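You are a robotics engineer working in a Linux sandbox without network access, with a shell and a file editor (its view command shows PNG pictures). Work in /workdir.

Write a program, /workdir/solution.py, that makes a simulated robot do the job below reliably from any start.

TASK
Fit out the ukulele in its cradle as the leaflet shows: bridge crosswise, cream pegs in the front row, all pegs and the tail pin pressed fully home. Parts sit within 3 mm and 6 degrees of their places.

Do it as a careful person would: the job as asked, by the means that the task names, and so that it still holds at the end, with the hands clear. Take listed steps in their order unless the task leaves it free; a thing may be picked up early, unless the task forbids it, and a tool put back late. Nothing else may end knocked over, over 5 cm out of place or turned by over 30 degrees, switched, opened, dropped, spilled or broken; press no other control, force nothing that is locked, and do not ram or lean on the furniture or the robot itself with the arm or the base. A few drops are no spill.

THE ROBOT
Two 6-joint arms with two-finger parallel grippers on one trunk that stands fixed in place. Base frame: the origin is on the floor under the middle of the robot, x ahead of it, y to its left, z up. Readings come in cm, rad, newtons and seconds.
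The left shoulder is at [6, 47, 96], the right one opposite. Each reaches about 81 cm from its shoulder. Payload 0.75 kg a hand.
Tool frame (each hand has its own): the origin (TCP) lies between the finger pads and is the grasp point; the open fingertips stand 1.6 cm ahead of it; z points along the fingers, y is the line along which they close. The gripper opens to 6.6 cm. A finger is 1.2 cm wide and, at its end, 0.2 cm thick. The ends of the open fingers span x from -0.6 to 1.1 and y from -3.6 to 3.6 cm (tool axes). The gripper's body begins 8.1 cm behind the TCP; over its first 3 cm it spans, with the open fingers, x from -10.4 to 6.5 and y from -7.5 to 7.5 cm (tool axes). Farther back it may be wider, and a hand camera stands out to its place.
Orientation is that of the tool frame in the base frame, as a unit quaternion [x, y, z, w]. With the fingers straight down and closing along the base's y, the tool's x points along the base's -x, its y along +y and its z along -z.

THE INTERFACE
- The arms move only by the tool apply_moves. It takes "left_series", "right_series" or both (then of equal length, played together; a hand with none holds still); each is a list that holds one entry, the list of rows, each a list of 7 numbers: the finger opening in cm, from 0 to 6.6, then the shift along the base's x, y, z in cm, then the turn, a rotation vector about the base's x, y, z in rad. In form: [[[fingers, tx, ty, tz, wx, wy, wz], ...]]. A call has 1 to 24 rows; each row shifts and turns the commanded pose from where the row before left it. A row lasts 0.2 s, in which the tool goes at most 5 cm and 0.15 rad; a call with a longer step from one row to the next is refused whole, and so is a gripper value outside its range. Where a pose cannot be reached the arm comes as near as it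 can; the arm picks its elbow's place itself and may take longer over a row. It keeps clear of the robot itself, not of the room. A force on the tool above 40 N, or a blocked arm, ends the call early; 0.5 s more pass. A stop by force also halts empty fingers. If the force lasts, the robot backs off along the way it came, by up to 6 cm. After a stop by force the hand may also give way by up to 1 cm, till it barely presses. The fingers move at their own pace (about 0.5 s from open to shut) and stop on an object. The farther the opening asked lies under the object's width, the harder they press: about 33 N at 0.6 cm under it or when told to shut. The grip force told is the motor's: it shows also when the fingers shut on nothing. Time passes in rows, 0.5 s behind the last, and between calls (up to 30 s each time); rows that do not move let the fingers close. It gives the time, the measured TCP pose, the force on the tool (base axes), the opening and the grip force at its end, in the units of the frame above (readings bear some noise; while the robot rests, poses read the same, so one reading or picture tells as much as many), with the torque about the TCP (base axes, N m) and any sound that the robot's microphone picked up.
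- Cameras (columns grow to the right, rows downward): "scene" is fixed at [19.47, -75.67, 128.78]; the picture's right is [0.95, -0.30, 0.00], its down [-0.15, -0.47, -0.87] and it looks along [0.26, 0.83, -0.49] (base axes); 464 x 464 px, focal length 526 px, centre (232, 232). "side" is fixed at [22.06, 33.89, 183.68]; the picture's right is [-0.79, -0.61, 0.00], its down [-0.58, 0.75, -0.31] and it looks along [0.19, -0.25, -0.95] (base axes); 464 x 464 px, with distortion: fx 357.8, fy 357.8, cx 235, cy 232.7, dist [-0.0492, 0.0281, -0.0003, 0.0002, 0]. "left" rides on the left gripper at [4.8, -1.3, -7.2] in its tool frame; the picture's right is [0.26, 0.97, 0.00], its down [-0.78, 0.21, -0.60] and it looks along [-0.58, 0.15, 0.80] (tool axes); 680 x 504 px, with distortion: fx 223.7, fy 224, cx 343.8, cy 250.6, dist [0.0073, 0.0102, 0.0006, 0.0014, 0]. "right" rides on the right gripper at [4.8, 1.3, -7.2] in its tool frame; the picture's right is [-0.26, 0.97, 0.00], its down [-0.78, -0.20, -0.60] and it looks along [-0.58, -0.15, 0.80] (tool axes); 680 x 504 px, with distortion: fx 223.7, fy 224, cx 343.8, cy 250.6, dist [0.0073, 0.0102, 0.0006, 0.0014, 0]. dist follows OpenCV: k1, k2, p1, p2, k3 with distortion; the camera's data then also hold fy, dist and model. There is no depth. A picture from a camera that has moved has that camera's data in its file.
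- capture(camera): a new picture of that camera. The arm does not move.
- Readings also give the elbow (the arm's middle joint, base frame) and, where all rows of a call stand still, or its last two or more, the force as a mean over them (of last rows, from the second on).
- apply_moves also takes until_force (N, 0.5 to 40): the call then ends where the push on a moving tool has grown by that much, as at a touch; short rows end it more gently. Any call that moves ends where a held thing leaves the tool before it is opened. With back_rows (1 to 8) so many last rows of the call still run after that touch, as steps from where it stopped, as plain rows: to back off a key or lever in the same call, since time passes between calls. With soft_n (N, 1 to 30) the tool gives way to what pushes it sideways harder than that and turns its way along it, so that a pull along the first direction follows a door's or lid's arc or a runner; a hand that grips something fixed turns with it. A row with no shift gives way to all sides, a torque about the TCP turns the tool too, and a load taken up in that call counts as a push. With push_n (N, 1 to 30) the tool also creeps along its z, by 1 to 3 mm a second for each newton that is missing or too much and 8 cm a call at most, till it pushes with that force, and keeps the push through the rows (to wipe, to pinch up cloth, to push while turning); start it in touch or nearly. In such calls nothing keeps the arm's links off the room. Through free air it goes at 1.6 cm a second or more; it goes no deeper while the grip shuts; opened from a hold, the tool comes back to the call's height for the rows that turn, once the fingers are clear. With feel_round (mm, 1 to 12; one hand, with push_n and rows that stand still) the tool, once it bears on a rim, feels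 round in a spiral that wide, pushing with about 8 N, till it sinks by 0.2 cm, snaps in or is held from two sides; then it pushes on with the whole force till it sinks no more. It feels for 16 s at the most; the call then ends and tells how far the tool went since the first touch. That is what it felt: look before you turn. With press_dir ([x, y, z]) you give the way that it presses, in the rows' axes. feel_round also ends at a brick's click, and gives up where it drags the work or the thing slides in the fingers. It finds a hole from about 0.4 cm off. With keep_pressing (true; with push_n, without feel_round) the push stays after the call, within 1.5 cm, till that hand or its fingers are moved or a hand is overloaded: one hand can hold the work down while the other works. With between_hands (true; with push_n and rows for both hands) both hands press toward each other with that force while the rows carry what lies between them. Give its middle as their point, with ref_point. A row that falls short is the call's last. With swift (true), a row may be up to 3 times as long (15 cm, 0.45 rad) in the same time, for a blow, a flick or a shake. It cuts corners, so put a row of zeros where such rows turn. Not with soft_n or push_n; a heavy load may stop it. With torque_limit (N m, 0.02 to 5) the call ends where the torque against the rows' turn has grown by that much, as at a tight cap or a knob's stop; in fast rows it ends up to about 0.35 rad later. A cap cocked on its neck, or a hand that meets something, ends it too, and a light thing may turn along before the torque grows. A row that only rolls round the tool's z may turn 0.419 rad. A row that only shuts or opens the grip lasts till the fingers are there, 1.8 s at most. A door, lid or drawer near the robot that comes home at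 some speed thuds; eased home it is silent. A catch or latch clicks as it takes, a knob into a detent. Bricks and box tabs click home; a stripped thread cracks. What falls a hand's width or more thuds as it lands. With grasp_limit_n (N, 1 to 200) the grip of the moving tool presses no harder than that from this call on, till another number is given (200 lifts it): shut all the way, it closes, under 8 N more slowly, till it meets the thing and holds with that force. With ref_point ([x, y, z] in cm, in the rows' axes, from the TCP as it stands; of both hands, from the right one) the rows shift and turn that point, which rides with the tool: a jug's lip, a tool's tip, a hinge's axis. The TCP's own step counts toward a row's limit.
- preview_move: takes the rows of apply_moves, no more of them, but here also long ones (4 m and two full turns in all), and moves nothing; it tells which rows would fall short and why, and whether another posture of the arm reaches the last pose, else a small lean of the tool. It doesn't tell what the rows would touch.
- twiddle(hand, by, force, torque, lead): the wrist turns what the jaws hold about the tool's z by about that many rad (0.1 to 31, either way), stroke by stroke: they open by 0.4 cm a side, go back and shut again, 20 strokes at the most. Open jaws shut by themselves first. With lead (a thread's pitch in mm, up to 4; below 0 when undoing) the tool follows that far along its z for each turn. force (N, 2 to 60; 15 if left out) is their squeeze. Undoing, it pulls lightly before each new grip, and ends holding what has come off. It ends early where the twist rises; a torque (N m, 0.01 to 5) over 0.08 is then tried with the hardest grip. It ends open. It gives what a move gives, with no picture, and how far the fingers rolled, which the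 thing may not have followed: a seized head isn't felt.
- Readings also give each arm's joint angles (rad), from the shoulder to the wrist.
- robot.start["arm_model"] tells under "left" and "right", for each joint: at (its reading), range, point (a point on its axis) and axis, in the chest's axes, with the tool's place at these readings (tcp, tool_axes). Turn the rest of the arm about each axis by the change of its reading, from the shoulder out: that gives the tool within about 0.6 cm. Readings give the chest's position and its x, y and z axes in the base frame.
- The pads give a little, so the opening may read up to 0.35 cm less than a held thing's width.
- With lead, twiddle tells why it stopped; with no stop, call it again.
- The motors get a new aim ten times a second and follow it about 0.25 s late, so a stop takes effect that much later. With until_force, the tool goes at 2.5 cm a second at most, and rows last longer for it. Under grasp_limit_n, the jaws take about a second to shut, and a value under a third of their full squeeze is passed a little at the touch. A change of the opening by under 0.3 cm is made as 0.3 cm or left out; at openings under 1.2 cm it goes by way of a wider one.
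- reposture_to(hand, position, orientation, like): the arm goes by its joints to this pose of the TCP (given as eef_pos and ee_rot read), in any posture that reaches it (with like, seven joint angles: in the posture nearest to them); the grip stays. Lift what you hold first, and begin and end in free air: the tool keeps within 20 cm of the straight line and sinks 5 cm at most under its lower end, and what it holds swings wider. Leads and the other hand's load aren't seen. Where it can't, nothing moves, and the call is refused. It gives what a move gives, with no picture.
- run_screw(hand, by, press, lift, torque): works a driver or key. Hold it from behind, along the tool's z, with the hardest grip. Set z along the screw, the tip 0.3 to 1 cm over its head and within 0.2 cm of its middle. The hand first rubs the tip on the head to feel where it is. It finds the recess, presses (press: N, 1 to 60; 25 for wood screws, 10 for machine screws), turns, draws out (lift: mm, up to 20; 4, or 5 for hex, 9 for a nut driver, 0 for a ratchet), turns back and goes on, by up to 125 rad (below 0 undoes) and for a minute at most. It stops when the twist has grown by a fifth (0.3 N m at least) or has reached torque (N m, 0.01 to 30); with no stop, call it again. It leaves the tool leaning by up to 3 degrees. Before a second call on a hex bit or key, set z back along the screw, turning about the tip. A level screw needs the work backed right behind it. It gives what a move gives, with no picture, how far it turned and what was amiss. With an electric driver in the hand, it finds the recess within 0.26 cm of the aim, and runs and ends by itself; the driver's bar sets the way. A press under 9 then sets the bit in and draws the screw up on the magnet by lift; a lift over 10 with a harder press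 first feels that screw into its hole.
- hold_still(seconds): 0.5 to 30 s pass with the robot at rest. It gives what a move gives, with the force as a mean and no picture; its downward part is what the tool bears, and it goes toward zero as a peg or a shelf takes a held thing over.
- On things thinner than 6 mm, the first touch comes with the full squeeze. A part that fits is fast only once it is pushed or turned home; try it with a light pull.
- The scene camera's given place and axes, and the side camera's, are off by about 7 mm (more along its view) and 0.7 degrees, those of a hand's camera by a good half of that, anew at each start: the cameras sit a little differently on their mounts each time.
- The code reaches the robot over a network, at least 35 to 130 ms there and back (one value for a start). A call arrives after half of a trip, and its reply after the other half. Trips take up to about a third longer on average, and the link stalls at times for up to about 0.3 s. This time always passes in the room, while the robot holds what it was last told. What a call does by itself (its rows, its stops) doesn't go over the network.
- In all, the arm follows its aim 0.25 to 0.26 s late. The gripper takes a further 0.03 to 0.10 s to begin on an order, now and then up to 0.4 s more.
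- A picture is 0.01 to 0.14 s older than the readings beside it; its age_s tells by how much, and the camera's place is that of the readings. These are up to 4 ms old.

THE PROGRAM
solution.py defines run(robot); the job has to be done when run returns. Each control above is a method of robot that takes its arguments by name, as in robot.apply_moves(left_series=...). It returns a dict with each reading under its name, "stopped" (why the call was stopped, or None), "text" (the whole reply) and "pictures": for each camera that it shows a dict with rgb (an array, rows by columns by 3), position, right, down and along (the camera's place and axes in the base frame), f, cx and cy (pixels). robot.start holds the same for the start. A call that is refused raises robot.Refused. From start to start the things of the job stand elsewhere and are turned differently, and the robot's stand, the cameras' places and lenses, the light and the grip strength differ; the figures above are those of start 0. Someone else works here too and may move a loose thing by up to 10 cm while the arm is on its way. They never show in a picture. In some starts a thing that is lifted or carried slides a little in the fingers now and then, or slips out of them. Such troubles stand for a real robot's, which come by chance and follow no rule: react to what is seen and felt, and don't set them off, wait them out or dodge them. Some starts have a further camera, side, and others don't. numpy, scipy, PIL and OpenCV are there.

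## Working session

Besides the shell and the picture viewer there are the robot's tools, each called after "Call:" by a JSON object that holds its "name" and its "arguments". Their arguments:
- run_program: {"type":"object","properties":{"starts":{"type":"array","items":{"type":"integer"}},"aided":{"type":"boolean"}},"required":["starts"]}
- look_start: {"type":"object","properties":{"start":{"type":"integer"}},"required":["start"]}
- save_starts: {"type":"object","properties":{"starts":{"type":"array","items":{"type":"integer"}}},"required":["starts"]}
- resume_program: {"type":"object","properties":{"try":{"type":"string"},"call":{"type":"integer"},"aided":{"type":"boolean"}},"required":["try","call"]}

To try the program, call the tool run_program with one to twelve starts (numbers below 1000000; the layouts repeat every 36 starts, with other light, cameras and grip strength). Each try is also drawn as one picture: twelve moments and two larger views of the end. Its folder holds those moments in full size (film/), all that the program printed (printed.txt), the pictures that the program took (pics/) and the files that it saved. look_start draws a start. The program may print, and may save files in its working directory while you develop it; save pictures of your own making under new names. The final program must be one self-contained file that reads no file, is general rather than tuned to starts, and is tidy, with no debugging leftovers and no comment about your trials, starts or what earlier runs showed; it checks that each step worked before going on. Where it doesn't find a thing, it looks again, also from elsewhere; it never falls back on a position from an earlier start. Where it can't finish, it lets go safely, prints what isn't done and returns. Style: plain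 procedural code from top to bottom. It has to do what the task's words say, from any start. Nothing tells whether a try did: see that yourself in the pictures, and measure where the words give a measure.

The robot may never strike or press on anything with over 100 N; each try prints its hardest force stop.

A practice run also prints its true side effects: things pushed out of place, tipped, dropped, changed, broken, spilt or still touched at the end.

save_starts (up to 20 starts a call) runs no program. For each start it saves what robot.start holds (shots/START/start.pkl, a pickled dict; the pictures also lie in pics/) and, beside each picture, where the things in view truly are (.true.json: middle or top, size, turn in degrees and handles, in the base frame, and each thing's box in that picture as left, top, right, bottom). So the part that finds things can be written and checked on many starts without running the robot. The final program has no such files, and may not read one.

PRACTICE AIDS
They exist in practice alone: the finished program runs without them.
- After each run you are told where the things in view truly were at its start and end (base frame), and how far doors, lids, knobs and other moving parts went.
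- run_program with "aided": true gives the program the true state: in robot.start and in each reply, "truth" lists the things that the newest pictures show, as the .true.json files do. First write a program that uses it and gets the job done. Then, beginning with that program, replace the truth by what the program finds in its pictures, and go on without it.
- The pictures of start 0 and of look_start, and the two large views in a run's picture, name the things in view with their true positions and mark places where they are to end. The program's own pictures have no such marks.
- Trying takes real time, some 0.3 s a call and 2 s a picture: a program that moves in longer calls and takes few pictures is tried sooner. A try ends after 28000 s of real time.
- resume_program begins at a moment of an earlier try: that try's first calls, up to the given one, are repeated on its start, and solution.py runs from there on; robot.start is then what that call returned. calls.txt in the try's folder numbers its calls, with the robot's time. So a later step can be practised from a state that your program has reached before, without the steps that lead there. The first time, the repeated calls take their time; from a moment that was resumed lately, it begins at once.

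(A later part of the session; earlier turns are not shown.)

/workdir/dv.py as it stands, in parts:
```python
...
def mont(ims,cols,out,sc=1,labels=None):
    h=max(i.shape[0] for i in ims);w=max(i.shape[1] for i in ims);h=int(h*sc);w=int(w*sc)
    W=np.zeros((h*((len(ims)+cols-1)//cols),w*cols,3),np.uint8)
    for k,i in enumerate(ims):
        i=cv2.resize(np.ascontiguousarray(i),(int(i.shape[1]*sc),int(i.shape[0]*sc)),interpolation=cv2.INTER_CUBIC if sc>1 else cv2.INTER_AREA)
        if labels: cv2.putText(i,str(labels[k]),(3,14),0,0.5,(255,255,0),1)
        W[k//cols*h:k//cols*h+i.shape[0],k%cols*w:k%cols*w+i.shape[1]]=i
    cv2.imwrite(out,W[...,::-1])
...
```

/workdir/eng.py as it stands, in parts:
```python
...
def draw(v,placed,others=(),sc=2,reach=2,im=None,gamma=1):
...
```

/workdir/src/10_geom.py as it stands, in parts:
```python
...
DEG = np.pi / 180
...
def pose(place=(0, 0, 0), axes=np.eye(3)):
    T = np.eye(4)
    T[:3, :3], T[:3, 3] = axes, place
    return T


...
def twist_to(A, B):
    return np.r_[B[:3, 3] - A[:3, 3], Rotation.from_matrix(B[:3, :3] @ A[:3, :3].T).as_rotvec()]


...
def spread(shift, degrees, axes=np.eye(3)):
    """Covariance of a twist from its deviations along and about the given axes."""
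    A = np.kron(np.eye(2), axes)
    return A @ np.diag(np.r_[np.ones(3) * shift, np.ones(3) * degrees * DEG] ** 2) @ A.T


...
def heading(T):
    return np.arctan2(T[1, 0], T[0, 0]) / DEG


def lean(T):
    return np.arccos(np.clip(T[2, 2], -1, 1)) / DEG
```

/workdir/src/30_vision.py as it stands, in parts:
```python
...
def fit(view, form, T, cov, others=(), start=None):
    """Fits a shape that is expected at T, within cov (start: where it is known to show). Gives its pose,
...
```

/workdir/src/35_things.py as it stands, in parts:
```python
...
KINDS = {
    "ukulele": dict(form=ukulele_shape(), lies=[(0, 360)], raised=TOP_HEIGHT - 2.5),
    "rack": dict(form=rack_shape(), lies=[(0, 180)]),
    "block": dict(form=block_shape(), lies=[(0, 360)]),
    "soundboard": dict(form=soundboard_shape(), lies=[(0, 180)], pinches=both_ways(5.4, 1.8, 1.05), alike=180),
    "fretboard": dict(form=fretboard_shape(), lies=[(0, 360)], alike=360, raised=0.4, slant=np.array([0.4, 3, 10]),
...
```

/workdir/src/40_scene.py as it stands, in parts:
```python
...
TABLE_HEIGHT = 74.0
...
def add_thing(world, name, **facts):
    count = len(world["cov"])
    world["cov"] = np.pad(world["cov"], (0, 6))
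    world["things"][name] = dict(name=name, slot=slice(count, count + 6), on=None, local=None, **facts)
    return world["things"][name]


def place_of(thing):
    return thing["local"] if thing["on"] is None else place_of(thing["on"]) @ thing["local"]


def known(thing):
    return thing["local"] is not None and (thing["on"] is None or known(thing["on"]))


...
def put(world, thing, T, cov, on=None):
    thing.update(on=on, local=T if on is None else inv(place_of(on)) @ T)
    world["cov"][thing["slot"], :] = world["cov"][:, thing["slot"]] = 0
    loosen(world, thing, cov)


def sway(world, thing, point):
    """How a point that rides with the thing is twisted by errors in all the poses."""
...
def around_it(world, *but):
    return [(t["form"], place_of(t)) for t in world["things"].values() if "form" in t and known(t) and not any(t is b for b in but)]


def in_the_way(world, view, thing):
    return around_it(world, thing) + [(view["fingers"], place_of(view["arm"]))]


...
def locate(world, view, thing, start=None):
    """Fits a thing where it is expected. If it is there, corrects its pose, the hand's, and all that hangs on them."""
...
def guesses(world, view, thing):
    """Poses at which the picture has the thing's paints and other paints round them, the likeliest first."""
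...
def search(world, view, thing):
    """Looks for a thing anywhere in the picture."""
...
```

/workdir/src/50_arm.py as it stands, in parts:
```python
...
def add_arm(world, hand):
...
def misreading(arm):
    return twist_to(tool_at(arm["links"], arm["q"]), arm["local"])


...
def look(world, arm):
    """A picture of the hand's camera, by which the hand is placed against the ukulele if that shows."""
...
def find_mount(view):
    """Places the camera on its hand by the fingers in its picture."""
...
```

```bash
cd /workdir && cat src/40_scene.py src/50_arm.py e4.py eng.py dv.py
```

```text
# ---------------------------------------------------------------- where things are, and how well that is known
# Each thing (the table and the hands too) has a pose on what carries it. One covariance spans them all.

TABLE_HEIGHT = 74.0
MAP_CORNER, MAP_SIZE, MAP_STEP = np.array([15.0, -75.0]), (425, 750), 0.2


def add_thing(world, name, **facts):
    count = len(world["cov"])
    world["cov"] = np.pad(world["cov"], (0, 6))
    world["things"][name] = dict(name=name, slot=slice(count, count + 6), on=None, local=None, **facts)
    return world["things"][name]


def place_of(thing):
    return thing["local"] if thing["on"] is None else place_of(thing["on"]) @ thing["local"]


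def known(thing):
    return thing["local"] is not None and (thing["on"] is None or known(thing["on"]))


def carrier_axes(thing):
    return np.kron(np.eye(2), np.eye(3) if thing["on"] is None else place_of(thing["on"])[:3, :3])


def loosen(world, thing, cov):
    axes = carrier_axes(thing)
    world["cov"][thing["slot"], thing["slot"]] += axes.T @ cov @ axes


def put(world, thing, T, cov, on=None):
    thing.update(on=on, local=T if on is None else inv(place_of(on)) @ T)
    world["cov"][thing["slot"], :] = world["cov"][:, thing["slot"]] = 0
    loosen(world, thing, cov)


def sway(world, thing, point):
    """How a point that rides with the thing is twisted by errors in all the poses."""
    rates = np.zeros((6, len(world["cov"])))
    while thing is not None:
        arm = np.eye(6)
        arm[:3, 3:] = -skew(point - place_of(thing)[:3, 3])
        rates[:, thing["slot"]] = arm @ carrier_axes(thing)
        thing = thing["on"]
    return rates


def around_it(world, *but):
    return [(t["form"], place_of(t)) for t in world["things"].values() if "form" in t and known(t) and not any(t is b for b in but)]


def in_the_way(world, view, thing):
    return around_it(world, thing) + [(view["fingers"], place_of(view["arm"]))]


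def doubt_of(world, view, thing):
    point = place_of(thing)[:3, 3]
    rates = sway(world, thing, point) - sway(world, view["arm"], point)
    return rates, rates @ world["cov"] @ rates.T + spread(0.005, 0.02)


def is_sure(found):
    return found["share"] > 0.5 and found["count"] >= 10


def locate(world, view, thing, start=None):
    """Fits a thing where it is expected. If it is there, corrects its pose, the hand's, and all that hangs on them."""
    if not known(thing):
        return False
    T, (rates, cov) = place_of(thing), doubt_of(world, view, thing)
    found = fit(view, thing["form"], T, cov, in_the_way(world, view, thing), start)
    if not is_sure(found):
        return False
    seen = inv(view["pose"]) @ found["pose"]
    gain = world["cov"] @ rates.T @ np.linalg.inv(cov)
    world["cov"] -= gain @ (cov - found["cov"]) @ gain.T
    for _ in range(3):
        step = gain @ twist_to(place_of(thing), view["pose"] @ seen)
        for other in filter(known, world["things"].values()):
            other["local"] = twisted(other["local"], step[other["slot"]])
        view["pose"] = place_of(view["arm"]) @ view["arm"]["mount"]
    return True


def cells(points):
    return np.clip(np.round((points[..., :2] - MAP_CORNER) / MAP_STEP).astype(int), 0, np.array(MAP_SIZE) - 1)


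def cell_points(stride=1):
    return np.stack(np.meshgrid(*(np.arange(0, n, stride) for n in MAP_SIZE), indexing="ij"), -1) * MAP_STEP + MAP_CORNER


def height_map(world, *but):
    """The height of the table and of what stands on it, seen from above."""
    heights, points = np.full(MAP_SIZE, place_of(world["things"]["table"])[2, 3], np.float32), cell_points()
    placed, ukulele = around_it(world, *but), world["things"]["ukulele"]
    for form, T in placed + ([(leaflet_shape(), place_of(ukulele))] if known(ukulele) else []):
        for piece in form["solids"]:
            corners = cells(carry(T, piece["points"]))
            (x0, y0), (x1, y1) = corners.min(0), corners.max(0) + 1
            normals = piece["planes"][:, :3] @ T[:3, :3].T
            normals[np.abs(normals[:, 2]) < 1e-6, 2] = 1e-6
            z = -(points[x0:x1, y0:y1] @ normals[:, :2].T + piece["planes"][:, 3] - normals @ T[:3, 3]) / normals[:, 2]
            top, bottom = z[..., normals[:, 2] > 0].min(-1), z[..., normals[:, 2] < 0].max(-1)
            heights[x0:x1, y0:y1] = np.maximum(heights[x0:x1, y0:y1], np.where(top > bottom, top, 0))
    return heights


def under(grid, points):
    where = cells(points)
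    return grid[where[..., 0], where[..., 1]]


def corners_of(form):
    return np.vstack([piece["points"] for piece in form["solids"]])


def lying(thing, degrees):
    """The thing turned about x and set down, with the middle of its first piece over the origin."""
    T = spin("x", degrees)
    middle = carry(T, thing["form"]["solids"][0]["middle"])
    return shifted(T, [-middle[0], -middle[1], thing.get("raised", 0) - carry(T, corners_of(thing["form"]))[:, 2].min()])


def probes_of(form, T):
    """Points inside a shape with their paints, and pairs of points (low, high) just outside it."""
    dice = np.random.default_rng(0)
    inner, paints, plan = [], [], np.zeros((400, 400), np.uint8)
    corners = carry(T, corners_of(form))
    scale = 190 / (np.abs(corners[:, :2]).max() + 2)
    for piece in form["solids"]:
        points = carry(T, piece["points"])
        cv2.fillConvexPoly(plan, cv2.convexHull(np.round(points[:, :2] * scale + 200).astype(np.int32)), 1)
        if piece["radius"] > 0.15 * form["solids"][0]["radius"]:
            inner.append(dice.dirichlet(np.full(len(points), 2.5 / len(points)), 24) @ points)
            paints += [piece["paint"]] * 24
    gap = 0.4 + 0.03 * np.ptp(corners[:, :2], axis=0).max()
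    halo = (cv2.distanceTransform(1 - plan, cv2.DIST_L2, 3) < gap * scale).astype(np.uint8)
    ring = cv2.findContours(halo, cv2.RETR_EXTERNAL, cv2.CHAIN_APPROX_NONE)[0][0][:, 0]
    ring = (ring[::len(ring) // 20] - 200) / scale
    return np.vstack(inner), np.array(paints), np.array([at_height(ring, z) for z in (corners[:, 2].min(), corners[:, 2].max())])


def guesses(world, view, thing):
    """Poses at which the picture has the thing's paints and other paints round them, the likeliest first."""
    others, heights, found = in_the_way(world, view, thing), height_map(world, thing), []
    first = thing["form"]["solids"][0]
    size = np.ptp(corners_of(thing["form"])[:, :2], axis=0).max()
    stride = 2 + int(size / 8)
    spots = cell_points(stride).reshape(-1, 2)
    spots = np.c_[spots, under(heights, spots)]
    spots = spots[spots[:, 2] < heights.min() + 7]
    for tip, period in thing["lies"]:
        base = lying(thing, tip)
        middles = spots + carry(base, first["middle"])
        pixels = project(view, middles)
        rows = np.flatnonzero(in_frame(view, pixels) & (carry(inv(view["pose"]), middles)[:, 2] > 3))
        rows = rows[paint_map(view, first["paint"], 1.5)[tuple(pixels[rows].round().astype(int).T[::-1])] > 0.3]
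        ahead = carry(inv(view["pose"]), middles[rows])
        depth, paint = cast(ahead / ahead[:, 2:], pieces_of(view, others))
        rows = rows[(depth > ahead[:, 2]) & ((paint != first["paint"]) | (depth > ahead[:, 2] + 5))]
        rows = np.random.default_rng(0).permutation(rows)[:900]
        inner, paints, outer = probes_of(thing["form"], base)
        for yaw in np.arange(0, period if len(rows) else 0, 10 if size > 8 else 20):
            R = spin("z", yaw)
            inside = project(view, spots[rows, None] + carry(R, inner))
            outside = [project(view, spots[rows, None] + carry(R, ring)) for ring in outer]
            score = sum(lookup(paint_map(view, p), inside[:, paints == p], cv2.BORDER_CONSTANT).sum(1) for p in set(paints)) / len(paints)
            score -= np.minimum(*(lookup(paint_map(view, paints[-1]), ring) for ring in outside)).mean(1)
            found += [(score[k], shifted(R @ base, spots[rows[k]])) for k in np.argsort(-score)[:12]]
    best = []
    for score, T in sorted(found, key=lambda pair: -pair[0]):
        apart = (twist_to(T, other) for other in best)
        if score > 0.2 and len(best) < 6 and all(np.linalg.norm(d[:3]) > 1 + size / 5 or np.linalg.norm(d[3:]) > 0.7 for d in apart):
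            best.append(T)
    return best


def search(world, view, thing):
    """Looks for a thing anywhere in the picture."""
    table, best = world["things"]["table"], None
    slant = thing.get("slant", np.array([0.02, 0.2, 0.2]))
    for T in guesses(world, view, thing):
        camera = sway(world, table, T[:3, 3]) - sway(world, view["arm"], T[:3, 3])
        cov = spread([0.5, 0.5, slant[0]], [*slant[1:], 10], about(2, heading(T) * DEG)) + camera @ world["cov"] @ camera.T
        found = fit(view, thing["form"], T, cov, in_the_way(world, view, thing))
        found["worth"] = found["share"] * min(found["count"], 40) ** 0.5
        if is_sure(found) and (best is None or found["worth"] > best["worth"]):
            best, guess = found, T
    if best is None:
        return False
    return settle_on(world, view, thing, guess, best["pose"], slant)


def settle_on(world, view, thing, guess, seen, slant):
    """Enters a thing that rests on its support like the guess and shows in the picture at the pose seen."""
    table = world["things"]["table"]
    twist = twist_to(guess, seen)
    T = twisted(guess, twist * [1, 1, 0, 0, 0, 1])
    put(world, thing, T, spread([5, 5, slant[0]], [*slant[1:], 30], about(2, heading(T) * DEG)), table)
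    if locate(world, view, thing, start=seen):
        return True
    thing["local"] = None
    return False


# ---------------------------------------------------------------- the arms
# A joint rests short of its aim by its sag and friction. That lag is learnt for either way of moving and added to the aim.

LAGS = np.array([[-0.12, -2.6, -0.9, -0.25, -0.35, -0.25], [0.12, -0.15, 0.15, 0.25, 0.35, 0.25]]) * DEG
STIFFNESS = np.array([43, 265, 227, 40, 50, 15]) * 100.0
WIDE_OPEN = 6.6


def read_pose(reply, hand):
    return pose(reply[hand + "_eef_pos"], Rotation.from_quat(reply[hand + "_ee_rot"]).as_matrix())


def camera_pose(picture):
    u, _, v = np.linalg.svd(np.array([picture["right"], picture["down"], picture["along"]]).T)
    return pose(picture["position"], u @ v)


def add_arm(world, hand):
    start = world["robot"].start
    links, q = links_of(start, hand), np.array(start[hand + "_joint angles"])[TURNING]
    mount = inv(tool_at(links, q)) @ camera_pose(start["pictures"][hand])
    arm = add_thing(world, hand, links=links, q=q, aim=q, way=np.ones(6, int), lags=LAGS.copy(), opening=WIDE_OPEN,
                    width=start[hand + "_width"], mount=mount, told_mount=mount, looked_from=q, astray=True)
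    put(world, arm, tool_at(links, q), spread(0.5, 3))
    return arm


def misreading(arm):
    return twist_to(tool_at(arm["links"], arm["q"]), arm["local"])


def as_read(arm, T):
    """What the arm reads when its tool is truly at T (one pose or a stack)."""
    error, T = misreading(arm), np.array(T)
    T[..., :3, 3] -= error[:3]
    T[..., :3, :3] = turn(-error[3:]) @ T[..., :3, :3]
    return T


def note_joints(arm, q):
    arm.update(local=twisted(tool_at(arm["links"], q), misreading(arm)), q=q)


def note(world, reply):
    for arm in world["arms"]:
        note_joints(arm, np.array(reply[arm["name"] + "_joint angles"])[TURNING])
        arm.update(width=reply[arm["name"] + "_width"], force=np.array(reply[arm["name"] + "_contact_force"]))


def lag_scale(arm, q):
    """The shoulder's lag grows with the arm's reach."""
    reach = np.linalg.norm((tool_at(arm["links"], q)[:3, 3] - arm["links"]["shoulder"])[:2])
    return np.array([1, reach / 47, 1, 1, 1, 1])


def send(world, arm, aims, **options):
    """Plays joint aims, a row each. True if they all ran."""
    rows = []
    for aim in aims:
        step = twist_to(tool_at(arm["links"], arm["aim"]), tool_at(arm["links"], aim))
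        count = int(max(np.linalg.norm(step[:3]) / 4.8, np.linalg.norm(step[3:]) / 0.14)) + 1
        rows += [[float(arm["opening"]), *(step / count).tolist()]] * count
        arm["aim"] = aim
    for first in range(0, len(rows), 24):
        reply = world["robot"].apply_moves(**{arm["name"] + "_series": [rows[first:first + 24]]}, **options)
        note(world, reply)
        if reply["stopped"] or any("out of reach" in key for key in reply):
            arm.update(aim=arm["q"], astray=True)
            return False
    return True


def follow(world, arm, path, free=True):
    """Takes the joints along a path. In free air the lags are learnt from where they come to rest."""
    last, aims, touched = arm["q"], [], np.zeros(6, bool)
    for q in path:
        moving = np.abs(q - last) > 0.05 * DEG
        arm["way"] = np.where(moving, q > last, arm["way"]).astype(int)
        last, touched = np.where(moving, q, last), touched | moving
        lag = arm["lags"][arm["way"], range(6)] * lag_scale(arm, q)
        aims += [q + lag] if aims else [arm["q"] + lag, q + lag]
    ran = send(world, arm, aims + aims[-1:])
    if ran and free and not arm["astray"]:
        miss = np.clip((path[-1] - arm["q"]) / lag_scale(arm, arm["q"]), -0.6 * DEG, 0.6 * DEG)
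        arm["lags"][arm["way"], range(6)] += touched * miss * [0.35, 0.7, 0.6, 0.25, 0.35, 0.25]
    return ran


def path_through(arm, goals, pace):
    """Joint angles along straight lines through true poses of the tool, eased at each of them."""
    links, path = arm["links"], [arm["q"]]
    for goal in goals:
        a, b = path[-1], joints_for(links, as_read(arm, goal))
        A, B = tool_at(links, a), tool_at(links, b)
        count = 1 + int(np.ceil(1.5 * max(np.linalg.norm(B[:3, 3] - A[:3, 3]) / pace, np.abs(b - a).max() / 0.12)))
        for share in np.arange(1, count + 1) / count:
            share = share * share * (3 - 2 * share)
            path.append(joints_for(links, pose(A[:3, 3] + share * (B[:3, 3] - A[:3, 3]), tool_at(links, a + share * (b - a))[:3, :3])))
    return path[1:]


def move(world, arm, *goals, pace=3.5, free=True):
    return follow(world, arm, path_through(arm, goals, pace), free)


def steer(world, arm, goal, within=0.1, tries=3, pace=1.0):
    """Moves in free air till the readings have the tool at the goal."""
    for _ in range(tries):
        if not move(world, arm, goal, pace=pace):
            return False
        if np.linalg.norm(arm["local"][:3, 3] - goal[:3, 3]) < within:
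            break
    return True


def regain(world, arm):
    """After a stop the commanded pose is unknown: sets it anew, in free air."""
    if arm["astray"]:
        T = shifted(tool_at(arm["links"], arm["q"]), 1.5 * UP)
        aim = joints_for(arm["links"], T)
        try:
            note(world, world["robot"].reposture_to(hand=arm["name"], position=T[:3, 3].tolist(), like=np.insert(aim, 2, 0).tolist(),
                                                    orientation=Rotation.from_matrix(T[:3, :3]).as_quat().tolist()))
            arm["aim"] = aim
        except world["robot"].Refused:
            pass
        arm["astray"] = False


def fingers_to(world, arm, opening):
    arm["opening"] = float(np.clip(opening, 0, WIDE_OPEN))
    return send(world, arm, [arm["aim"]] * 3)


def look(world, arm):
    """A picture of the hand's camera, by which the hand is placed against the ukulele if that shows."""
    picture = world["robot"].capture(camera=arm["name"])["pictures"][arm["name"]]
    note_joints(arm, joints_for(arm["links"], camera_pose(picture) @ inv(arm["told_mount"])))
    gone = twist_to(tool_at(arm["links"], arm["looked_from"]), tool_at(arm["links"], arm["q"]))
    far = np.linalg.norm(gone[:3]) + 8 * np.linalg.norm(gone[3:])
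    loosen(world, arm, spread(min(0.05 + 0.025 * far, 0.5), min(0.15 + 0.07 * far, 1.5)))
    arm["looked_from"] = arm["q"]
    view = dict(read_picture(picture), arm=arm, pose=arm["local"] @ arm["mount"], fingers=fingers_shape(arm["width"]))
    view["placed"] = locate(world, view, world["things"]["ukulele"])
    return view


def find_mount(view):
    """Places the camera on its hand by the fingers in its picture."""
    arm = view["arm"]
    found = fit(dict(view, pose=arm["told_mount"]), view["fingers"], np.eye(4), lever(spread(0.35, 0.4), -arm["told_mount"][:3, 3]))
    if found["share"] > 0.7:
        arm["mount"] = inv(found["pose"]) @ arm["told_mount"]
        view["pose"] = arm["local"] @ arm["mount"]
    return found["share"] > 0.7


def pointing(arm, x, y, z, tilt):
    """The tool at a place, leaning out from its shoulder by that many degrees."""
    bearing = np.arctan2(*(np.array([x, y]) - arm["links"]["shoulder"][:2])[::-1])
    return pose([x, y, z], about(2, bearing / 2) @ about(1, (180 - tilt) * DEG))


import pickle
def run(robot):
    world=dict(robot=robot,things={},cov=np.zeros((0,0)))
    put(world,add_thing(world,'table'),pose([50,0,TABLE_HEIGHT]),spread([0,0,.5],0))
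    world['arms']=[add_arm(world,h) for h in('left','right')]
    add_thing(world,'ukulele',**KINDS['ukulele'])
    out=[]
    for arm in world['arms']: regain(world,arm)
    for arm,s in zip(world['arms'],(1,-1)): move(world,arm,pointing(arm,38,s*45,102,0))
    for arm,s in zip(world['arms'],(1,-1)):
        for x,y,z,t in ((44,36,98,0),(52,36,98,25),(48,10,98,15),(42,5,96,0)):
            T=pointing(arm,x,s*y,z,t); move(world,arm,T); print(arm['name'],twist_to(T,arm['local']).round(2),(arm['lags']/DEG).round(2).tolist())
            out.append((arm['name'],arm['q'],arm['width'],robot.capture(camera=arm['name'])['pictures'][arm['name']]))
        move(world,arm,pointing(arm,38,s*45,102,0))
    pickle.dump((robot.start,out),open('survey.pkl','wb'))
import sys,glob,time; sys.path.insert(0,'/workdir')
for _f in sorted(glob.glob('/workdir/src/[0-3]*.py')): exec(compile(open(_f).read(),_f,'exec'))
from dv import *
np.set_printoptions(precision=3,suppress=True,linewidth=170)
def vw(p):
    v=read_picture(p); R,t=camof(p); u,_,w=np.linalg.svd(R); v['pose']=pose(t,u@w); return v
def draw(v,placed,others=(),sc=2,reach=2,im=None,gamma=1):
    if im is None: im=cv2.resize((255*(v['rgb']/255)**gamma).astype(np.uint8),None,fx=sc,fy=sc,interpolation=cv2.INTER_CUBIC)
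    s=edge_samples(v,placed,others,step=max(1.2,5/sc))
    if len(s['pixels']):
        o,q=find_edges(v,s,reach)
        for p,oo,qq in zip(s['pixels'],o,q):
            c=(0,255,255) if qq>0.25 and abs(oo)<1 else (255,0,255)
            cv2.circle(im,tuple(int(x) for x in np.round(((p+0.5)*sc-0.5)*16)),10,c,-1,cv2.LINE_AA,4)
    return im
def cropat(v,im,P,r,sc,size=400):
    c=(project(v,np.array(P,float))*sc).astype(int); R=int(r*sc); c=np.clip(c,0,[im.shape[1],im.shape[0]])
    im=np.pad(im,((R,R),(R,R),(0,0))); return cv2.resize(im[c[1]:c[1]+2*R,c[0]:c[0]+2*R][::-1,::-1],(size,size),interpolation=cv2.INTER_AREA)
def ortho2(v,xr,yr,z,s,T=np.eye(4)):
    ys=np.arange(yr[1],yr[0],-1/s); xs=np.arange(xr[1],xr[0],-1/s)
    Y,X=np.meshgrid(ys,xs); P=carry(T,np.stack([X,Y,0*X+z],-1)); uv=project(v,P).astype(np.float32)
    uv[carry(inv(v['pose']),P)[...,2]<0.5]=-9
    return cv2.remap(v['rgb'],uv,None,cv2.INTER_CUBIC).clip(0,255).astype(np.uint8)
from scipy.spatial import cKDTree
def ba(build,P,free,items,reaches=(4,3,2,2),psig=0.5,say=True,eps=0.02):
    """items: list of dict(view, T, cov, others, [tie]); build(P)->shape (or build(P,item)). Refines P and each T."""
    P=dict(P); P0=dict(P); n=len(free)
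    for it in items: it.setdefault('T0',it['T'].copy())
    for reach in reaches:
        H=np.eye(n)/psig**2; g=np.array([(P0[k]-P[k])/psig**2 for k in free]); keep=[]; res=[]
        bb=(lambda P,it:build(P,it)) if build.__code__.co_argcount==2 else None
        if not bb: base=build(P); pert=[build({**P,k:P[k]+eps}) for k in free]
        for it in items:
            v=it['view'];T=it['T']
            if bb: base=bb(P,it); pert=[bb({**P,k:P[k]+eps},it) for k in free]
            s=edge_samples(v,[(base,T)],it.get('others',()),step=2)
            if len(s['pixels'])<8: keep.append(None); continue
            o,q=find_edges(v,s,reach); J=np.einsum('ni,nij->nj',s['outward'],pixel_rates(v,s['points'],T[:3,3]))
            K=np.zeros((len(o),n))
            for j,f in enumerate(pert):
                s2=edge_samples(v,[(f,T)],(),step=0.5,margin=0.5)
                dd,ii=cKDTree(np.c_[s2['pixels'],3*s2['outward']]).query(np.c_[s['pixels'],3*s['outward']])
                K[:,j]=np.where(dd<2.5,((s2['pixels'][ii]-s['pixels'])*s2['outward'][ii]).sum(1)/eps,0)
            keep.append((J,K,o,q*s['weight'],np.linalg.inv(it['cov']),twist_to(it['T0'],T)))
        dp=np.zeros(n); dts=[np.zeros(6) for _ in items]
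        for sc in np.geomspace(0.6*reach,0.25*reach,6):
            Hh=H.copy();gg=g.copy();tmp=[];res=[]
            for kk,dt in zip(keep,dts):
                if kk is None: tmp.append(None); continue
                J,K,o,w0,pr,gone=kk; r=o-J@dt-K@dp; w=w0/(1+(r/sc)**2)**2; res.append(r[w0>0.1])
                A=(J.T*w)@J+pr;B=(J.T*w)@K;a=(J.T*w)@o-pr@gone;Ai=np.linalg.inv(A)
                Hh+=(K.T*w)@K-B.T@Ai@B;gg+=(K.T*w)@o-B.T@Ai@a;tmp.append((Ai,B,a))
            dp=np.linalg.solve(Hh,gg); dts=[np.zeros(6) if t is None else t[0]@(t[2]-t[1]@dp) for t in tmp]
        for k,x in zip(free,dp): P[k]+=x
        for it,dt in zip(items,dts): it['T']=twisted(it['T'],dt)
        if say: print('reach',reach,'mad',np.median(abs(np.concatenate(res))).round(3),len(np.concatenate(res)))
    sd=np.sqrt(np.diag(np.linalg.inv(Hh)))
    print(', '.join(f'{k}={P[k]:.3f}({s:.3f})' for k,s in zip(free,sd)))
    return P
import pickle,sys,numpy as np,cv2
def mont(ims,cols,out,sc=1,labels=None):
    h=max(i.shape[0] for i in ims);w=max(i.shape[1] for i in ims);h=int(h*sc);w=int(w*sc)
    W=np.zeros((h*((len(ims)+cols-1)//cols),w*cols,3),np.uint8)
    for k,i in enumerate(ims):
        i=cv2.resize(np.ascontiguousarray(i),(int(i.shape[1]*sc),int(i.shape[0]*sc)),interpolation=cv2.INTER_CUBIC if sc>1 else cv2.INTER_AREA)
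        if labels: cv2.putText(i,str(labels[k]),(3,14),0,0.5,(255,255,0),1)
        W[k//cols*h:k//cols*h+i.shape[0],k%cols*w:k%cols*w+i.shape[1]]=i
    cv2.imwrite(out,W[...,::-1])
from scipy.spatial.transform import Rotation as Rot
def camof(p):
    return np.array([p['right'],p['down'],p['along']]).T.copy(), np.array(p['position'],float)
def proj(p,R,t,X):
    c=(X-t)@R; z=np.maximum(c[...,2],1e-3); x=c[...,0]/z; y=c[...,1]/z
    k1,k2,p1,p2,k3=p.get('dist',[0]*5); r2=np.minimum(x*x+y*y,9); f=1+k1*r2+k2*r2*r2
    return np.stack([p['f']*(x*f+2*p1*x*y+p2*(r2+2*x*x))+p['cx'], p.get('fy',p['f'])*(y*f+p1*(r2+2*y*y)+2*p2*x*y)+p['cy']],-1)
def ortho(p,R,t,xr,yr,z,s,off=0.0):
    # picture: right = -y, up = +x
    ys=np.arange(yr[1],yr[0],-1/s); xs=np.arange(xr[1],xr[0],-1/s)
    Y,X=np.meshgrid(ys,xs); P=np.stack([X,Y,0*X+z],-1); uv=proj(p,R,t,P).astype(np.float32)-off
    return cv2.remap(p['rgb'],uv[...,0],uv[...,1],cv2.INTER_CUBIC)
def grid(im,xr,yr,s,step=5):
    im=im.copy()
    for y in range(int(np.ceil(yr[0])),int(yr[1])+1):
        u=int(round((yr[1]-y)*s))
        if y%step==0: cv2.line(im,(u,0),(u,14),(255,255,255),1); cv2.putText(im,str(y),(u+2,24),0,0.4,(255,255,255),1)
        else: cv2.line(im,(u,0),(u,6),(255,255,255),1)
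    for x in range(int(np.ceil(xr[0])),int(xr[1])+1):
        v=int(round((xr[1]-x)*s))
        if x%step==0: cv2.line(im,(0,v),(14,v),(255,255,255),1); cv2.putText(im,str(x),(16,v+4),0,0.4,(255,255,255),1)
        else: cv2.line(im,(0,v),(6,v),(255,255,255),1)
    return im
```

View /workdir/start0/pics/000_scene.png

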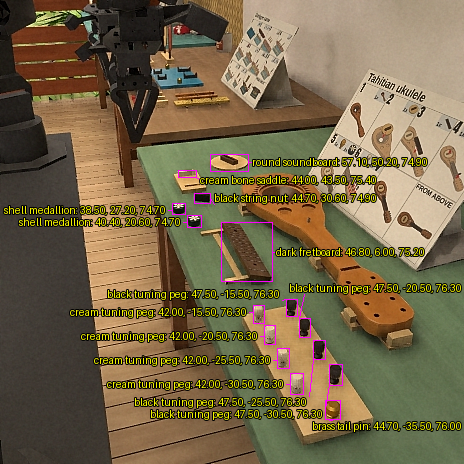

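```bash
cd /workdir && sed -i 's/\[0-3\]\*\.py/[0-7]*.py/' eng.py && cat > t1.py <<'E'
from eng import *
ims=[]
for st in (0,31):
    start,out=pickle.load(open(f'runs/010_start{st}/survey.pkl','rb'))
    ims+=[p['rgb'][::-1,::-1] for h,q,w,p in out]
mont(ims,4,'v/a.png',0.62,list(range(16)))
import json
print(json.dumps(json.load(open('shots/0/pics/000_scene.true.json')))[:1500])
print(start.keys())
E
python3 t1.py; ls shots/0/pics; cat runs/010_start0/calls.txt | head -30
```

```text
{"time_s": 0.0, "things": [{"name": "round soundboard", "centre": [57.1, 50.2, 74.9], "size": [10.0, 10.0, 1.8], "yaw": 24.0, "tilt": 0, "foot_top_z": [74.0, 75.8], "box": [210, 154, 248, 171]}, {"name": "cream bone saddle", "centre": [44.0, 43.5, 75.4], "size": [0.4, 4.4, 1.9], "yaw": -90.0, "tilt": 0, "foot_top_z": [74.5, 76.4], "box": [178, 170, 196, 177]}, {"name": "black string nut", "centre": [44.7, 30.6, 74.9], "size": [0.8, 3.6, 1.8], "yaw": -119.0, "tilt": 0, "foot_top_z": [74.0, 75.8], "box": [194, 193, 210, 203]}, {"name": "dark fretboard", "centre": [46.8, 6.0, 75.2], "size": [20.4, 4.2, 0.9], "yaw": -92.0, "tilt": 18, "foot_top_z": [74.0, 76.3], "box": [221, 222, 272, 281]}, {"name": "shell medallion", "centre": [38.5, 27.2, 74.7], "size": [2.8, 2.8, 1.4], "yaw": 134.0, "tilt": 0, "foot_top_z": [74.0, 75.4], "box": [172, 203, 185, 214]}, {"name": "shell medallion", "centre": [40.4, 20.6, 74.7], "size": [2.8, 2.8, 1.4], "yaw": 155.0, "tilt": 0, "foot_top_z": [74.0, 75.4], "box": [187, 215, 201, 227]}, {"name": "cream tuning peg", "centre": [42.0, -15.5, 76.3], "size": [1.6, 1.6, 3.9], "yaw": -90.0, "tilt": 0, "foot_top_z": [74.4, 78.3], "box": [253, 305, 264, 323]}, {"name": "cream tuning peg", "centre": [42.0, -20.5, 76.3], "size": [1.6, 1.6, 3.9], "yaw": -90.0, "tilt": 0, "foot_top_z":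 [74.4, 78.3], "box": [264, 325, 275, 344]}, {"name": "cream tuning peg", "centre": [42.0, -25.5, 76.3], "size": [1.6, 1.6, 3.9], "yaw": -90.0, "tilt": 0, "foot_top_z": [74.4, 78.3
dict_keys(['stopped', 'text', 'time', 'left_eef_pos', 'left_ee_rot', 'left_contact_force', 'left_torque', 'left_width', 'left_grip_force', 'left_joint angles', 'left_elbow', 'right_eef_pos', 'right_ee_rot', 'right_contact_force', 'right_torque', 'right_width', 'right_grip_force', 'right_joint angles', 'right_elbow', 'chest position', 'chest axes', 'pictures', 'arm_model'])
000_left.json
000_left.png
000_left.true.json
000_right.json
000_right.png
000_right.true.json
000_scene.json
000_scene.png
000_scene.true.json
000_side.json
000_side.png
000_side.true.json
1 0.9 s reposture_to
2 1.8 s reposture_to
3 6.2 s apply_moves
4 10.6 s apply_moves
5 12.8 s apply_moves
6 12.9 s capture
7 15.5 s apply_moves
8 15.6 s capture
9 19.3 s apply_moves
10 19.4 s capture
11 21.6 s apply_moves
12 21.7 s capture
13 26.5 s apply_moves
14 28.7 s apply_moves
15 28.8 s capture
16 31.5 s apply_moves
17 31.6 s capture
18 35.2 s apply_moves
19 35.3 s capture
20 37.5 s apply_moves
21 37.6 s capture
22 42.5 s apply_moves
```

View /workdir/v/a.png

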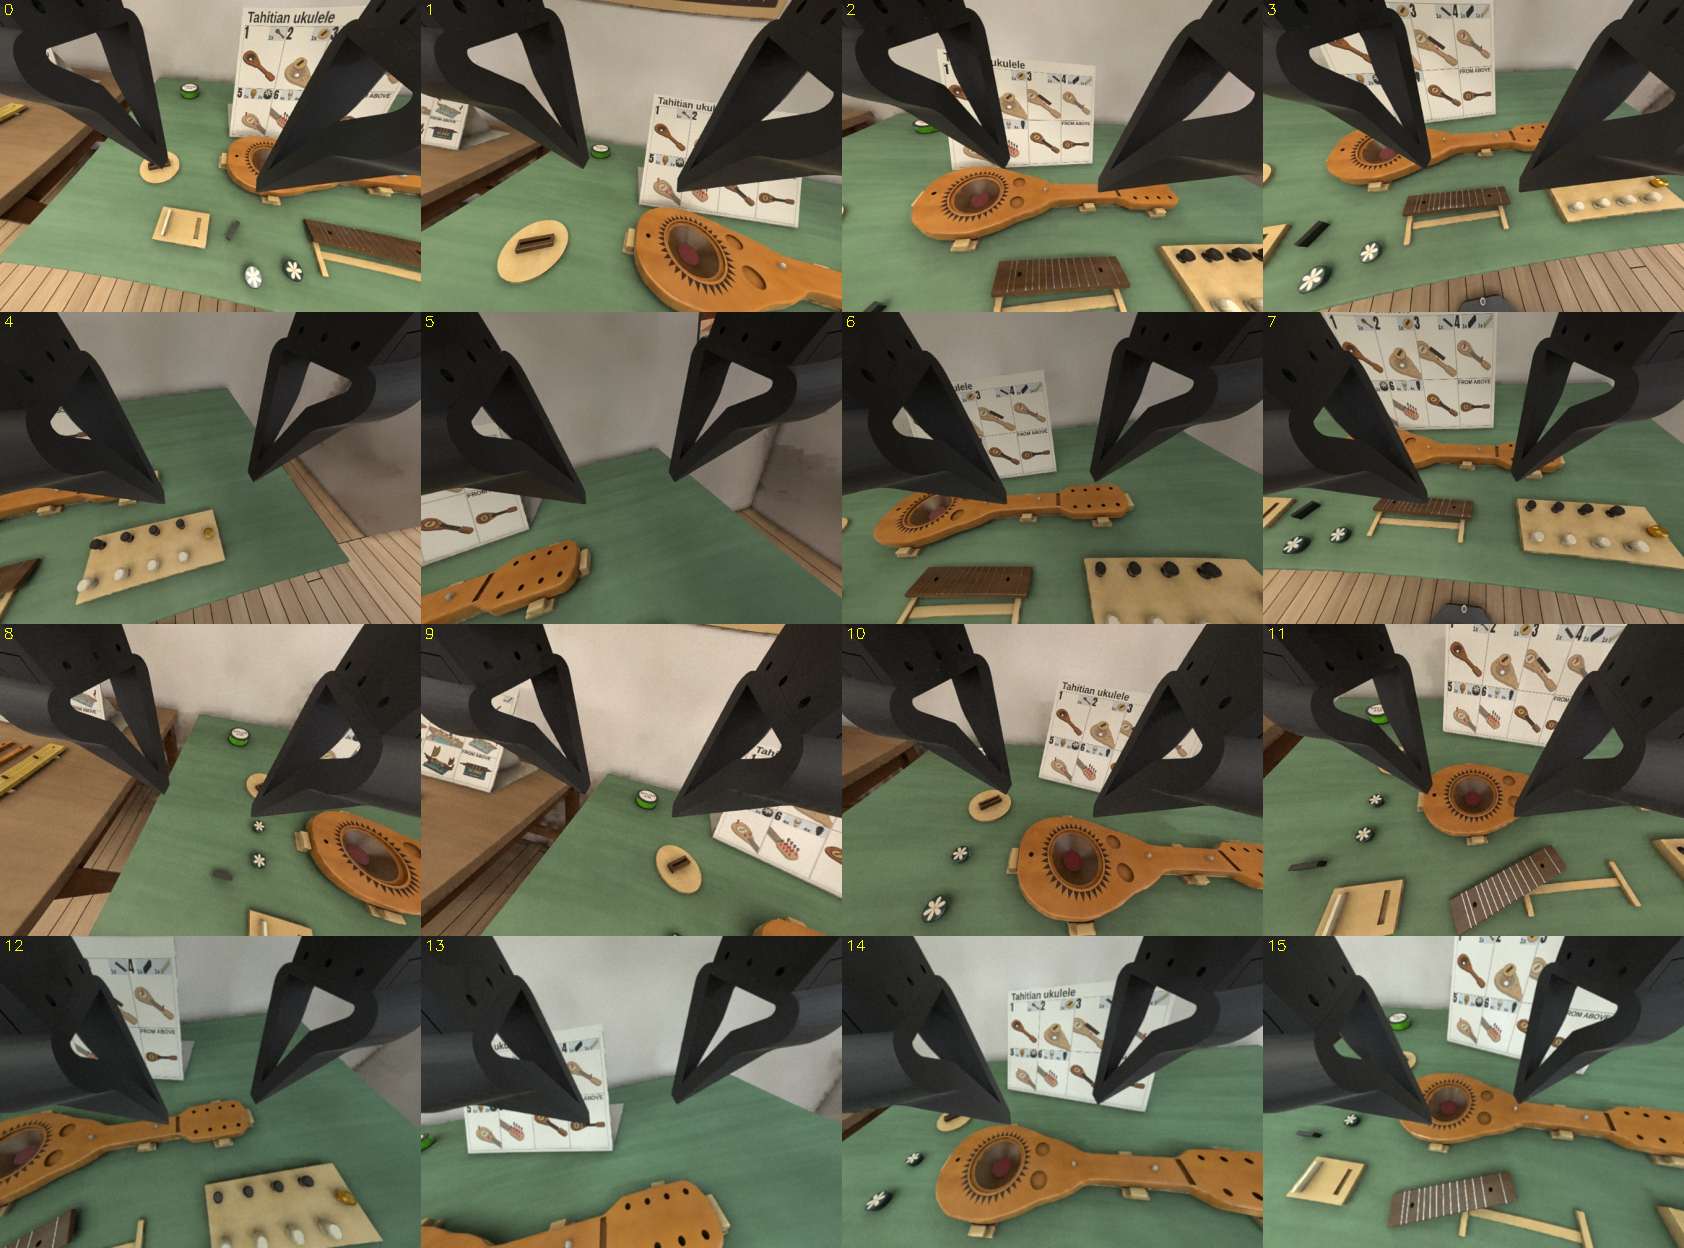

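```bash
cd /workdir && cat > t2.py <<'E'
from eng import *
import json
class Fake:
    def __init__(s,start): s.start=start
    def capture(s,camera): return dict(pictures={camera:s.next})
def truth(st):
    out={}
    for f in glob.glob(f'shots/{st}/pics/*.true.json'):
        for t in json.load(open(f))['things']: out[t['name'],tuple(t['centre'])]=t
    return list(out.values())
ims=[]
for st in map(int,sys.argv[1:]):
    start,out=pickle.load(open(f'runs/010_start{st}/survey.pkl','rb'))
    robot=Fake(start)
    world=dict(robot=robot,things={},cov=np.zeros((0,0)))
    put(world,add_thing(world,'table'),pose([50,0,TABLE_HEIGHT]),spread([0,0,.5],0))
    world['arms']=[add_arm(world,h) for h in('left','right')]
    for n in ('ukulele','rack','block','soundboard','fretboard','nut'): add_thing(world,n,**KINDS[n])
    for n in ('medallion 1','medallion 2'): add_thing(world,n,**KINDS['medallion'])
    print('START',st,[(t['name'][-9:],t['centre'],t['yaw']+90) for t in truth(st) if 'peg' not in t['name']])
    for k in (2,3,0,1,6,7,4):
        h,q,w,p=out[k]; arm=world['things'][h]; arm['width']=w; robot.next=p
        t0=time.time(); v=look(world,arm)
        fm=find_mount(v) if k in(2,6) else None
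        if fm: v['placed']=locate(world,v,world['things']['ukulele'])
        print(k,h,'placed',v['placed'],'mount',fm,twist_to(arm['told_mount'],arm['mount']).round(2),'%.2f'%(time.time()-t0))
        for n,t in world['things'].items():
            if 'form' not in t: continue
            t0=time.time()
            if not known(t): r=search(world,v,t); w='search'
            elif n!='ukulele': r=locate(world,v,t); w='locate'
            else: continue
            if r: T=place_of(t); print('   ',w,n,r,T[:3,3].round(2),'%.1f %.1f'%(heading(T),lean(T)),'t %.2f'%(time.time()-t0))
        m=misreading(arm); print('    misread',m[:3].round(2),(m[3:]/DEG).round(1))
        ims.append(draw(v,around_it(world),[(v['fingers'],arm['local'])],sc=1)[::-1,::-1])
mont(ims,4,'v/a.png',0.7)
E
python3 t2.py 0 31
```

```text
START 0 [('oundboard', [57.1, 50.2, 74.9], 114.0), ('ne saddle', [44.0, 43.5, 75.4], 0.0), ('tring nut', [44.7, 30.6, 74.9], -29.0), ('fretboard', [46.8, 6.0, 75.2], -2.0), ('medallion', [38.5, 27.2, 74.7], 224.0), ('medallion', [40.4, 20.6, 74.7], 245.0), (' tail pin', [44.7, -35.5, 76.0], 0.0)]
2 left placed False mount True [ 0.3   0.03  0.24  0.   -0.   -0.  ] 0.14
    search rack True [ 43.61 -24.13  73.98] -1.7 0.0 t 0.46
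    search fretboard True [46.55  7.02 74.49] -2.9 19.8 t 0.57
    search nut True [46.9  16.56 75.19] -7.2 0.0 t 0.28
    misread [-0.02  0.02 -0.03] [-0.1 -0.5 -0.2]
3 left placed False mount None [ 0.3   0.03  0.24  0.   -0.   -0.  ] 0.00
    locate rack True [ 44.81 -24.81  74.  ] 0.4 0.0 t 0.07
    locate fretboard True [46.58  6.58 74.65] -1.9 19.8 t 0.01
    misread [-0.18  0.04 -0.1 ] [-1.1 -0.6  1.4]
0 left placed False mount None [ 0.3   0.03  0.24  0.   -0.   -0.  ] 0.00
    search block True [43.64 40.31 73.98] 0.2 0.0 t 0.51
    locate fretboard True [46.68  6.62 74.7 ] -1.1 19.6 t 0.07
    search medallion 1 True [40.11 20.21 73.96] -23.3 0.0 t 0.16
    misread [-0.05 -0.33  0.03] [-0.6 -0.4  2.1]
1 left placed False mount None [ 0.3   0.03  0.24  0.   -0.   -0.  ] 0.00
    search soundboard True [57.38 50.74 73.94] 122.5 0.1 t 0.56
    misread [-0.2  -0.48 -0.21] [ 0.3 -2.7  1.8]
6 right placed False mount True [ 0.37  0.18 -0.18  0.   -0.    0.01] 0.12
    locate rack True [ 45.21 -25.31  73.89] 0.7 0.0 t 0.10
    locate soundboard True [56.8  50.46 73.93] 123.2 0.1 t 0.02
    locate fretboard True [46.83  6.25 74.76] -1.9 19.4 t 0.01
    misread [-0.17  0.38  0.01] [ 2.5  0.3 -4.8]
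7 right placed False mount None [ 0.37  0.18 -0.18  0.   -0.    0.01] 0.00
    locate rack True [ 44.91 -25.38  73.92] 0.1 0.1 t 0.07
    locate block True [43.92 39.91 73.93] 0.3 0.0 t 0.03
    locate fretboard True [46.79  6.22 74.73] -1.9 19.6 t 0.01
    locate medallion 1 True [40.52 20.29 73.98] -24.4 0.0 t 0.01
    search medallion 2 True [38.65 26.93 73.95] 14.1 0.0 t 0.17
    misread [-0.07  0.12 -0.2 ] [ 1.4 -0.1 -4.8]
4 right placed False mount None [ 0.37  0.18 -0.18  0.   -0.    0.01] 0.00
    locate rack True [ 44.99 -25.44  73.94] 0.0 0.2 t 0.08
    locate fretboard True [46.96  6.18 74.7 ] -2.2 19.1 t 0.01
    misread [ 0.05  0.05 -0.25] [ 1.8 -0.6 -5.4]
START 31 [('oundboard', [64.5, 21.9, 74.9], 128.0), ('ne saddle', [34.0, 23.5, 75.4], 0.0), ('tring nut', [40.6, 30.8, 74.9], 92.0), ('fretboard', [34.8, -2.3, 75.1], 18.0), ('medallion', [52.0, 23.8, 74.7], -58.0), ('medallion', [44.8, 23.9, 74.7], 267.0), (' tail pin', [34.7, -55.5, 76.0], 0.0), ('lele body', [51.0, -15.7, 76.9], 0.0)]
2 left placed False mount True [ 0.35 -0.08 -0.43  0.    0.01 -0.01] 0.12
    search soundboard True [66.32 21.57 74.27] 115.1 0.0 t 0.53
    search fretboard True [93.47 54.87 74.7 ] 133.3 26.8 t 0.44
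    search medallion 1 True [53.62 23.99 74.32] 28.0 0.0 t 0.17
    search medallion 2 True [46.51 24.26 74.35] 54.3 0.0 t 0.18
    misread [-0.03 -0.   -0.69] [-1.5 -0.9  0.2]
3 left placed False mount None [ 0.35 -0.08 -0.43  0.    0.01 -0.01] 0.00
    search block True [35.37 21.32 74.24] -3.5 0.0 t 0.50
    locate medallion 1 True [53.41 23.95 74.24] 28.9 0.0 t 0.05
    locate medallion 2 True [46.19 24.34 74.22] 54.8 0.0 t 0.01
    misread [ 0.18  0.18 -0.16] [-1.   0.8  1.1]
0 left placed False mount None [ 0.35 -0.08 -0.43  0.    0.01 -0.01] 0.00
    search rack True [90.99 69.59 74.21] 175.1 0.0 t 0.30
    locate block True [34.68 20.77 74.18] 0.1 0.0 t 0.04
    locate soundboard True [65.59 22.28 74.18] 118.1 0.1 t 0.03
    search nut True [83.46 56.89 74.17] 11.3 0.0 t 0.20
    locate medallion 1 True [52.92 24.07 74.16] 31.1 0.0 t 0.01
    locate medallion 2 True [45.67 24.19 74.16] 56.7 0.0 t 0.01
    misread [0.66 0.36 0.28] [-2.6 -0.4  4.1]
1 left placed False mount None [ 0.35 -0.08 -0.43  0.    0.01 -0.01] 0.00
    locate soundboard True [65.59 22.22 74.16] 120.4 0.1 t 0.06
    misread [0.86 0.4  0.23] [-3.6 -0.3  4. ]
6 right placed False mount True [ 0.63  0.37 -0.16  0.    0.01 -0.01] 0.12
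    locate soundboard True [65.76 22.9  74.25] 120.5 0.1 t 0.08
    locate medallion 1 True [53.07 24.48 74.29] 31.3 0.0 t 0.04
    locate medallion 2 True [45.78 24.54 74.33] 57.0 0.1 t 0.01
    misread [-0.18 -0.41 -0.54] [ 4.1  2.  -2.7]
7 right placed False mount None [ 0.63  0.37 -0.16  0.    0.01 -0.01] 0.00
    locate block True [34.54 21.09 74.16] -0.1 0.1 t 0.09
    locate soundboard True [65.43 22.58 74.17] 120.2 0.2 t 0.01
    locate medallion 2 True [45.46 24.46 74.16] 57.1 0.1 t 0.01
    misread [ 0.28 -0.09  0.23] [ 2.6  2.6 -1.4]
4 right placed False mount None [ 0.63  0.37 -0.16  0.    0.01 -0.01] 0.00
    search ukulele True [50.95  2.46 77.96] 0.7 0.0 t 1.39
    misread [ 0.27 -0.1   0.34] [ 3.1  1.3 -1.4]
```

```bash
cd /workdir && cat >> eng.py <<'E'
import json
class Fake:
    def __init__(s,start): s.start=start
    def capture(s,camera): return dict(pictures={camera:s.next})
def truth(st):
    out={}
    for f in glob.glob(f'/workdir/shots/{st}/pics/*.true.json'):
        for t in json.load(open(f))['things']: out[t['name'],tuple(t['centre'])]=t
    return list(out.values())
E
cat > t3.py <<'E'
from eng import *
ims=[]
for st in map(int,sys.argv[1:]):
  start,out=pickle.load(open(f'runs/010_start{st}/survey.pkl','rb'))
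  for k in (2,6):
    robot=Fake(start)
    world=dict(robot=robot,things={},cov=np.zeros((0,0)))
    put(world,add_thing(world,'table'),pose([50,0,TABLE_HEIGHT]),spread([0,0,.5],0))
    world['arms']=[add_arm(world,h) for h in('left','right')]
    t=add_thing(world,'ukulele',**KINDS['ukulele'])
    h,q,w,p=out[k]; arm=world['things'][h]; arm['width']=w; robot.next=p
    v=look(world,arm); find_mount(v)
    G=guesses(world,v,t); print(st,k,[(T[:2,3].round(1).tolist(),round(heading(T))) for T in G])
    if not G: continue
    T=G[0]; table=world['things']['table']
    camera = sway(world, table, T[:3, 3]) - sway(world, v["arm"], T[:3, 3])
    cov = spread([0.5, 0.5, .02], [.2,.2, 10]) + camera @ world["cov"] @ camera.T
    f=fit(v,t['form'],T,cov,in_the_way(world,v,t)); print(f['share'],f['count'],f['pose'][:3,3],heading(f['pose']),lean(f['pose']))
    ims+=[draw(v,[(t['form'],X)],[(v['fingers'],arm['local'])],sc=1)[::-1,::-1] for X in (T,f['pose'])]
mont(ims,4,'v/a.png',0.7)
E
python3 t3.py 0 31 12
```

```text
0 2 [([60.0, 27.1], 0), ([57.8, -12.9], 170), ([58.2, -27.7], 180), ([46.8, 41.9], 20), ([73.2, 40.1], -20), ([64.0, -41.7], -170)]
0.25390625 224 [61.469 24.563 77.112] -2.676087233205547 1.9929311664275098
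0 6 [([56.0, 19.5], 10), ([62.2, -12.9], -170), ([64.0, -27.3], -170), ([48.6, 31.1], 20), ([61.8, -42.1], 180), ([34.2, -10.2], 150)]
0.35716468072105106 224 [58.576 21.961 76.506] 6.274743875774449 3.5289994153564797
31 2 [([49.2, 9.1], 0), ([43.2, -31.7], 160), ([37.8, 23.9], 20), ([64.2, 22.1], -20), ([50.4, -15.5], 160), ([43.4, -47.1], 170)]
0.23347673054360582 213 [50.976  4.262 77.284] -4.994589574648503 5.074877973097152
31 6 [([52.8, 7.3], 0), ([48.8, -34.5], 170), ([56.8, -47.1], -170), ([60.4, 17.7], -10), ([52.4, -20.1], 170), ([39.6, 20.3], 20)]
0.20945945945945948 289 [52.086  3.888 75.834] 0.892682910618761 6.6385975441545355
12 2 [([56.4, 9.1], 0), ([58.6, -27.3], -170), ([60.4, -39.9], -170), ([56.4, -56.5], 180), ([54.2, -3.9], 10), ([69.6, 22.1], -20)]
0.8856671381423856 610 [57.008  7.194 78.525] 0.9898145319449617 3.4296231567780966
12 6 [([54.6, 10.9], 0), ([56.4, -25.9], 180), ([54.6, -40.3], 180), ([56.8, -5.7], -10), ([43.2, 27.5], 20), ([57.0, -11.9], -160)]
0.7984841729826126 687 [56.211  8.193 78.465] -1.3380894587915448 2.2587654243526383
```

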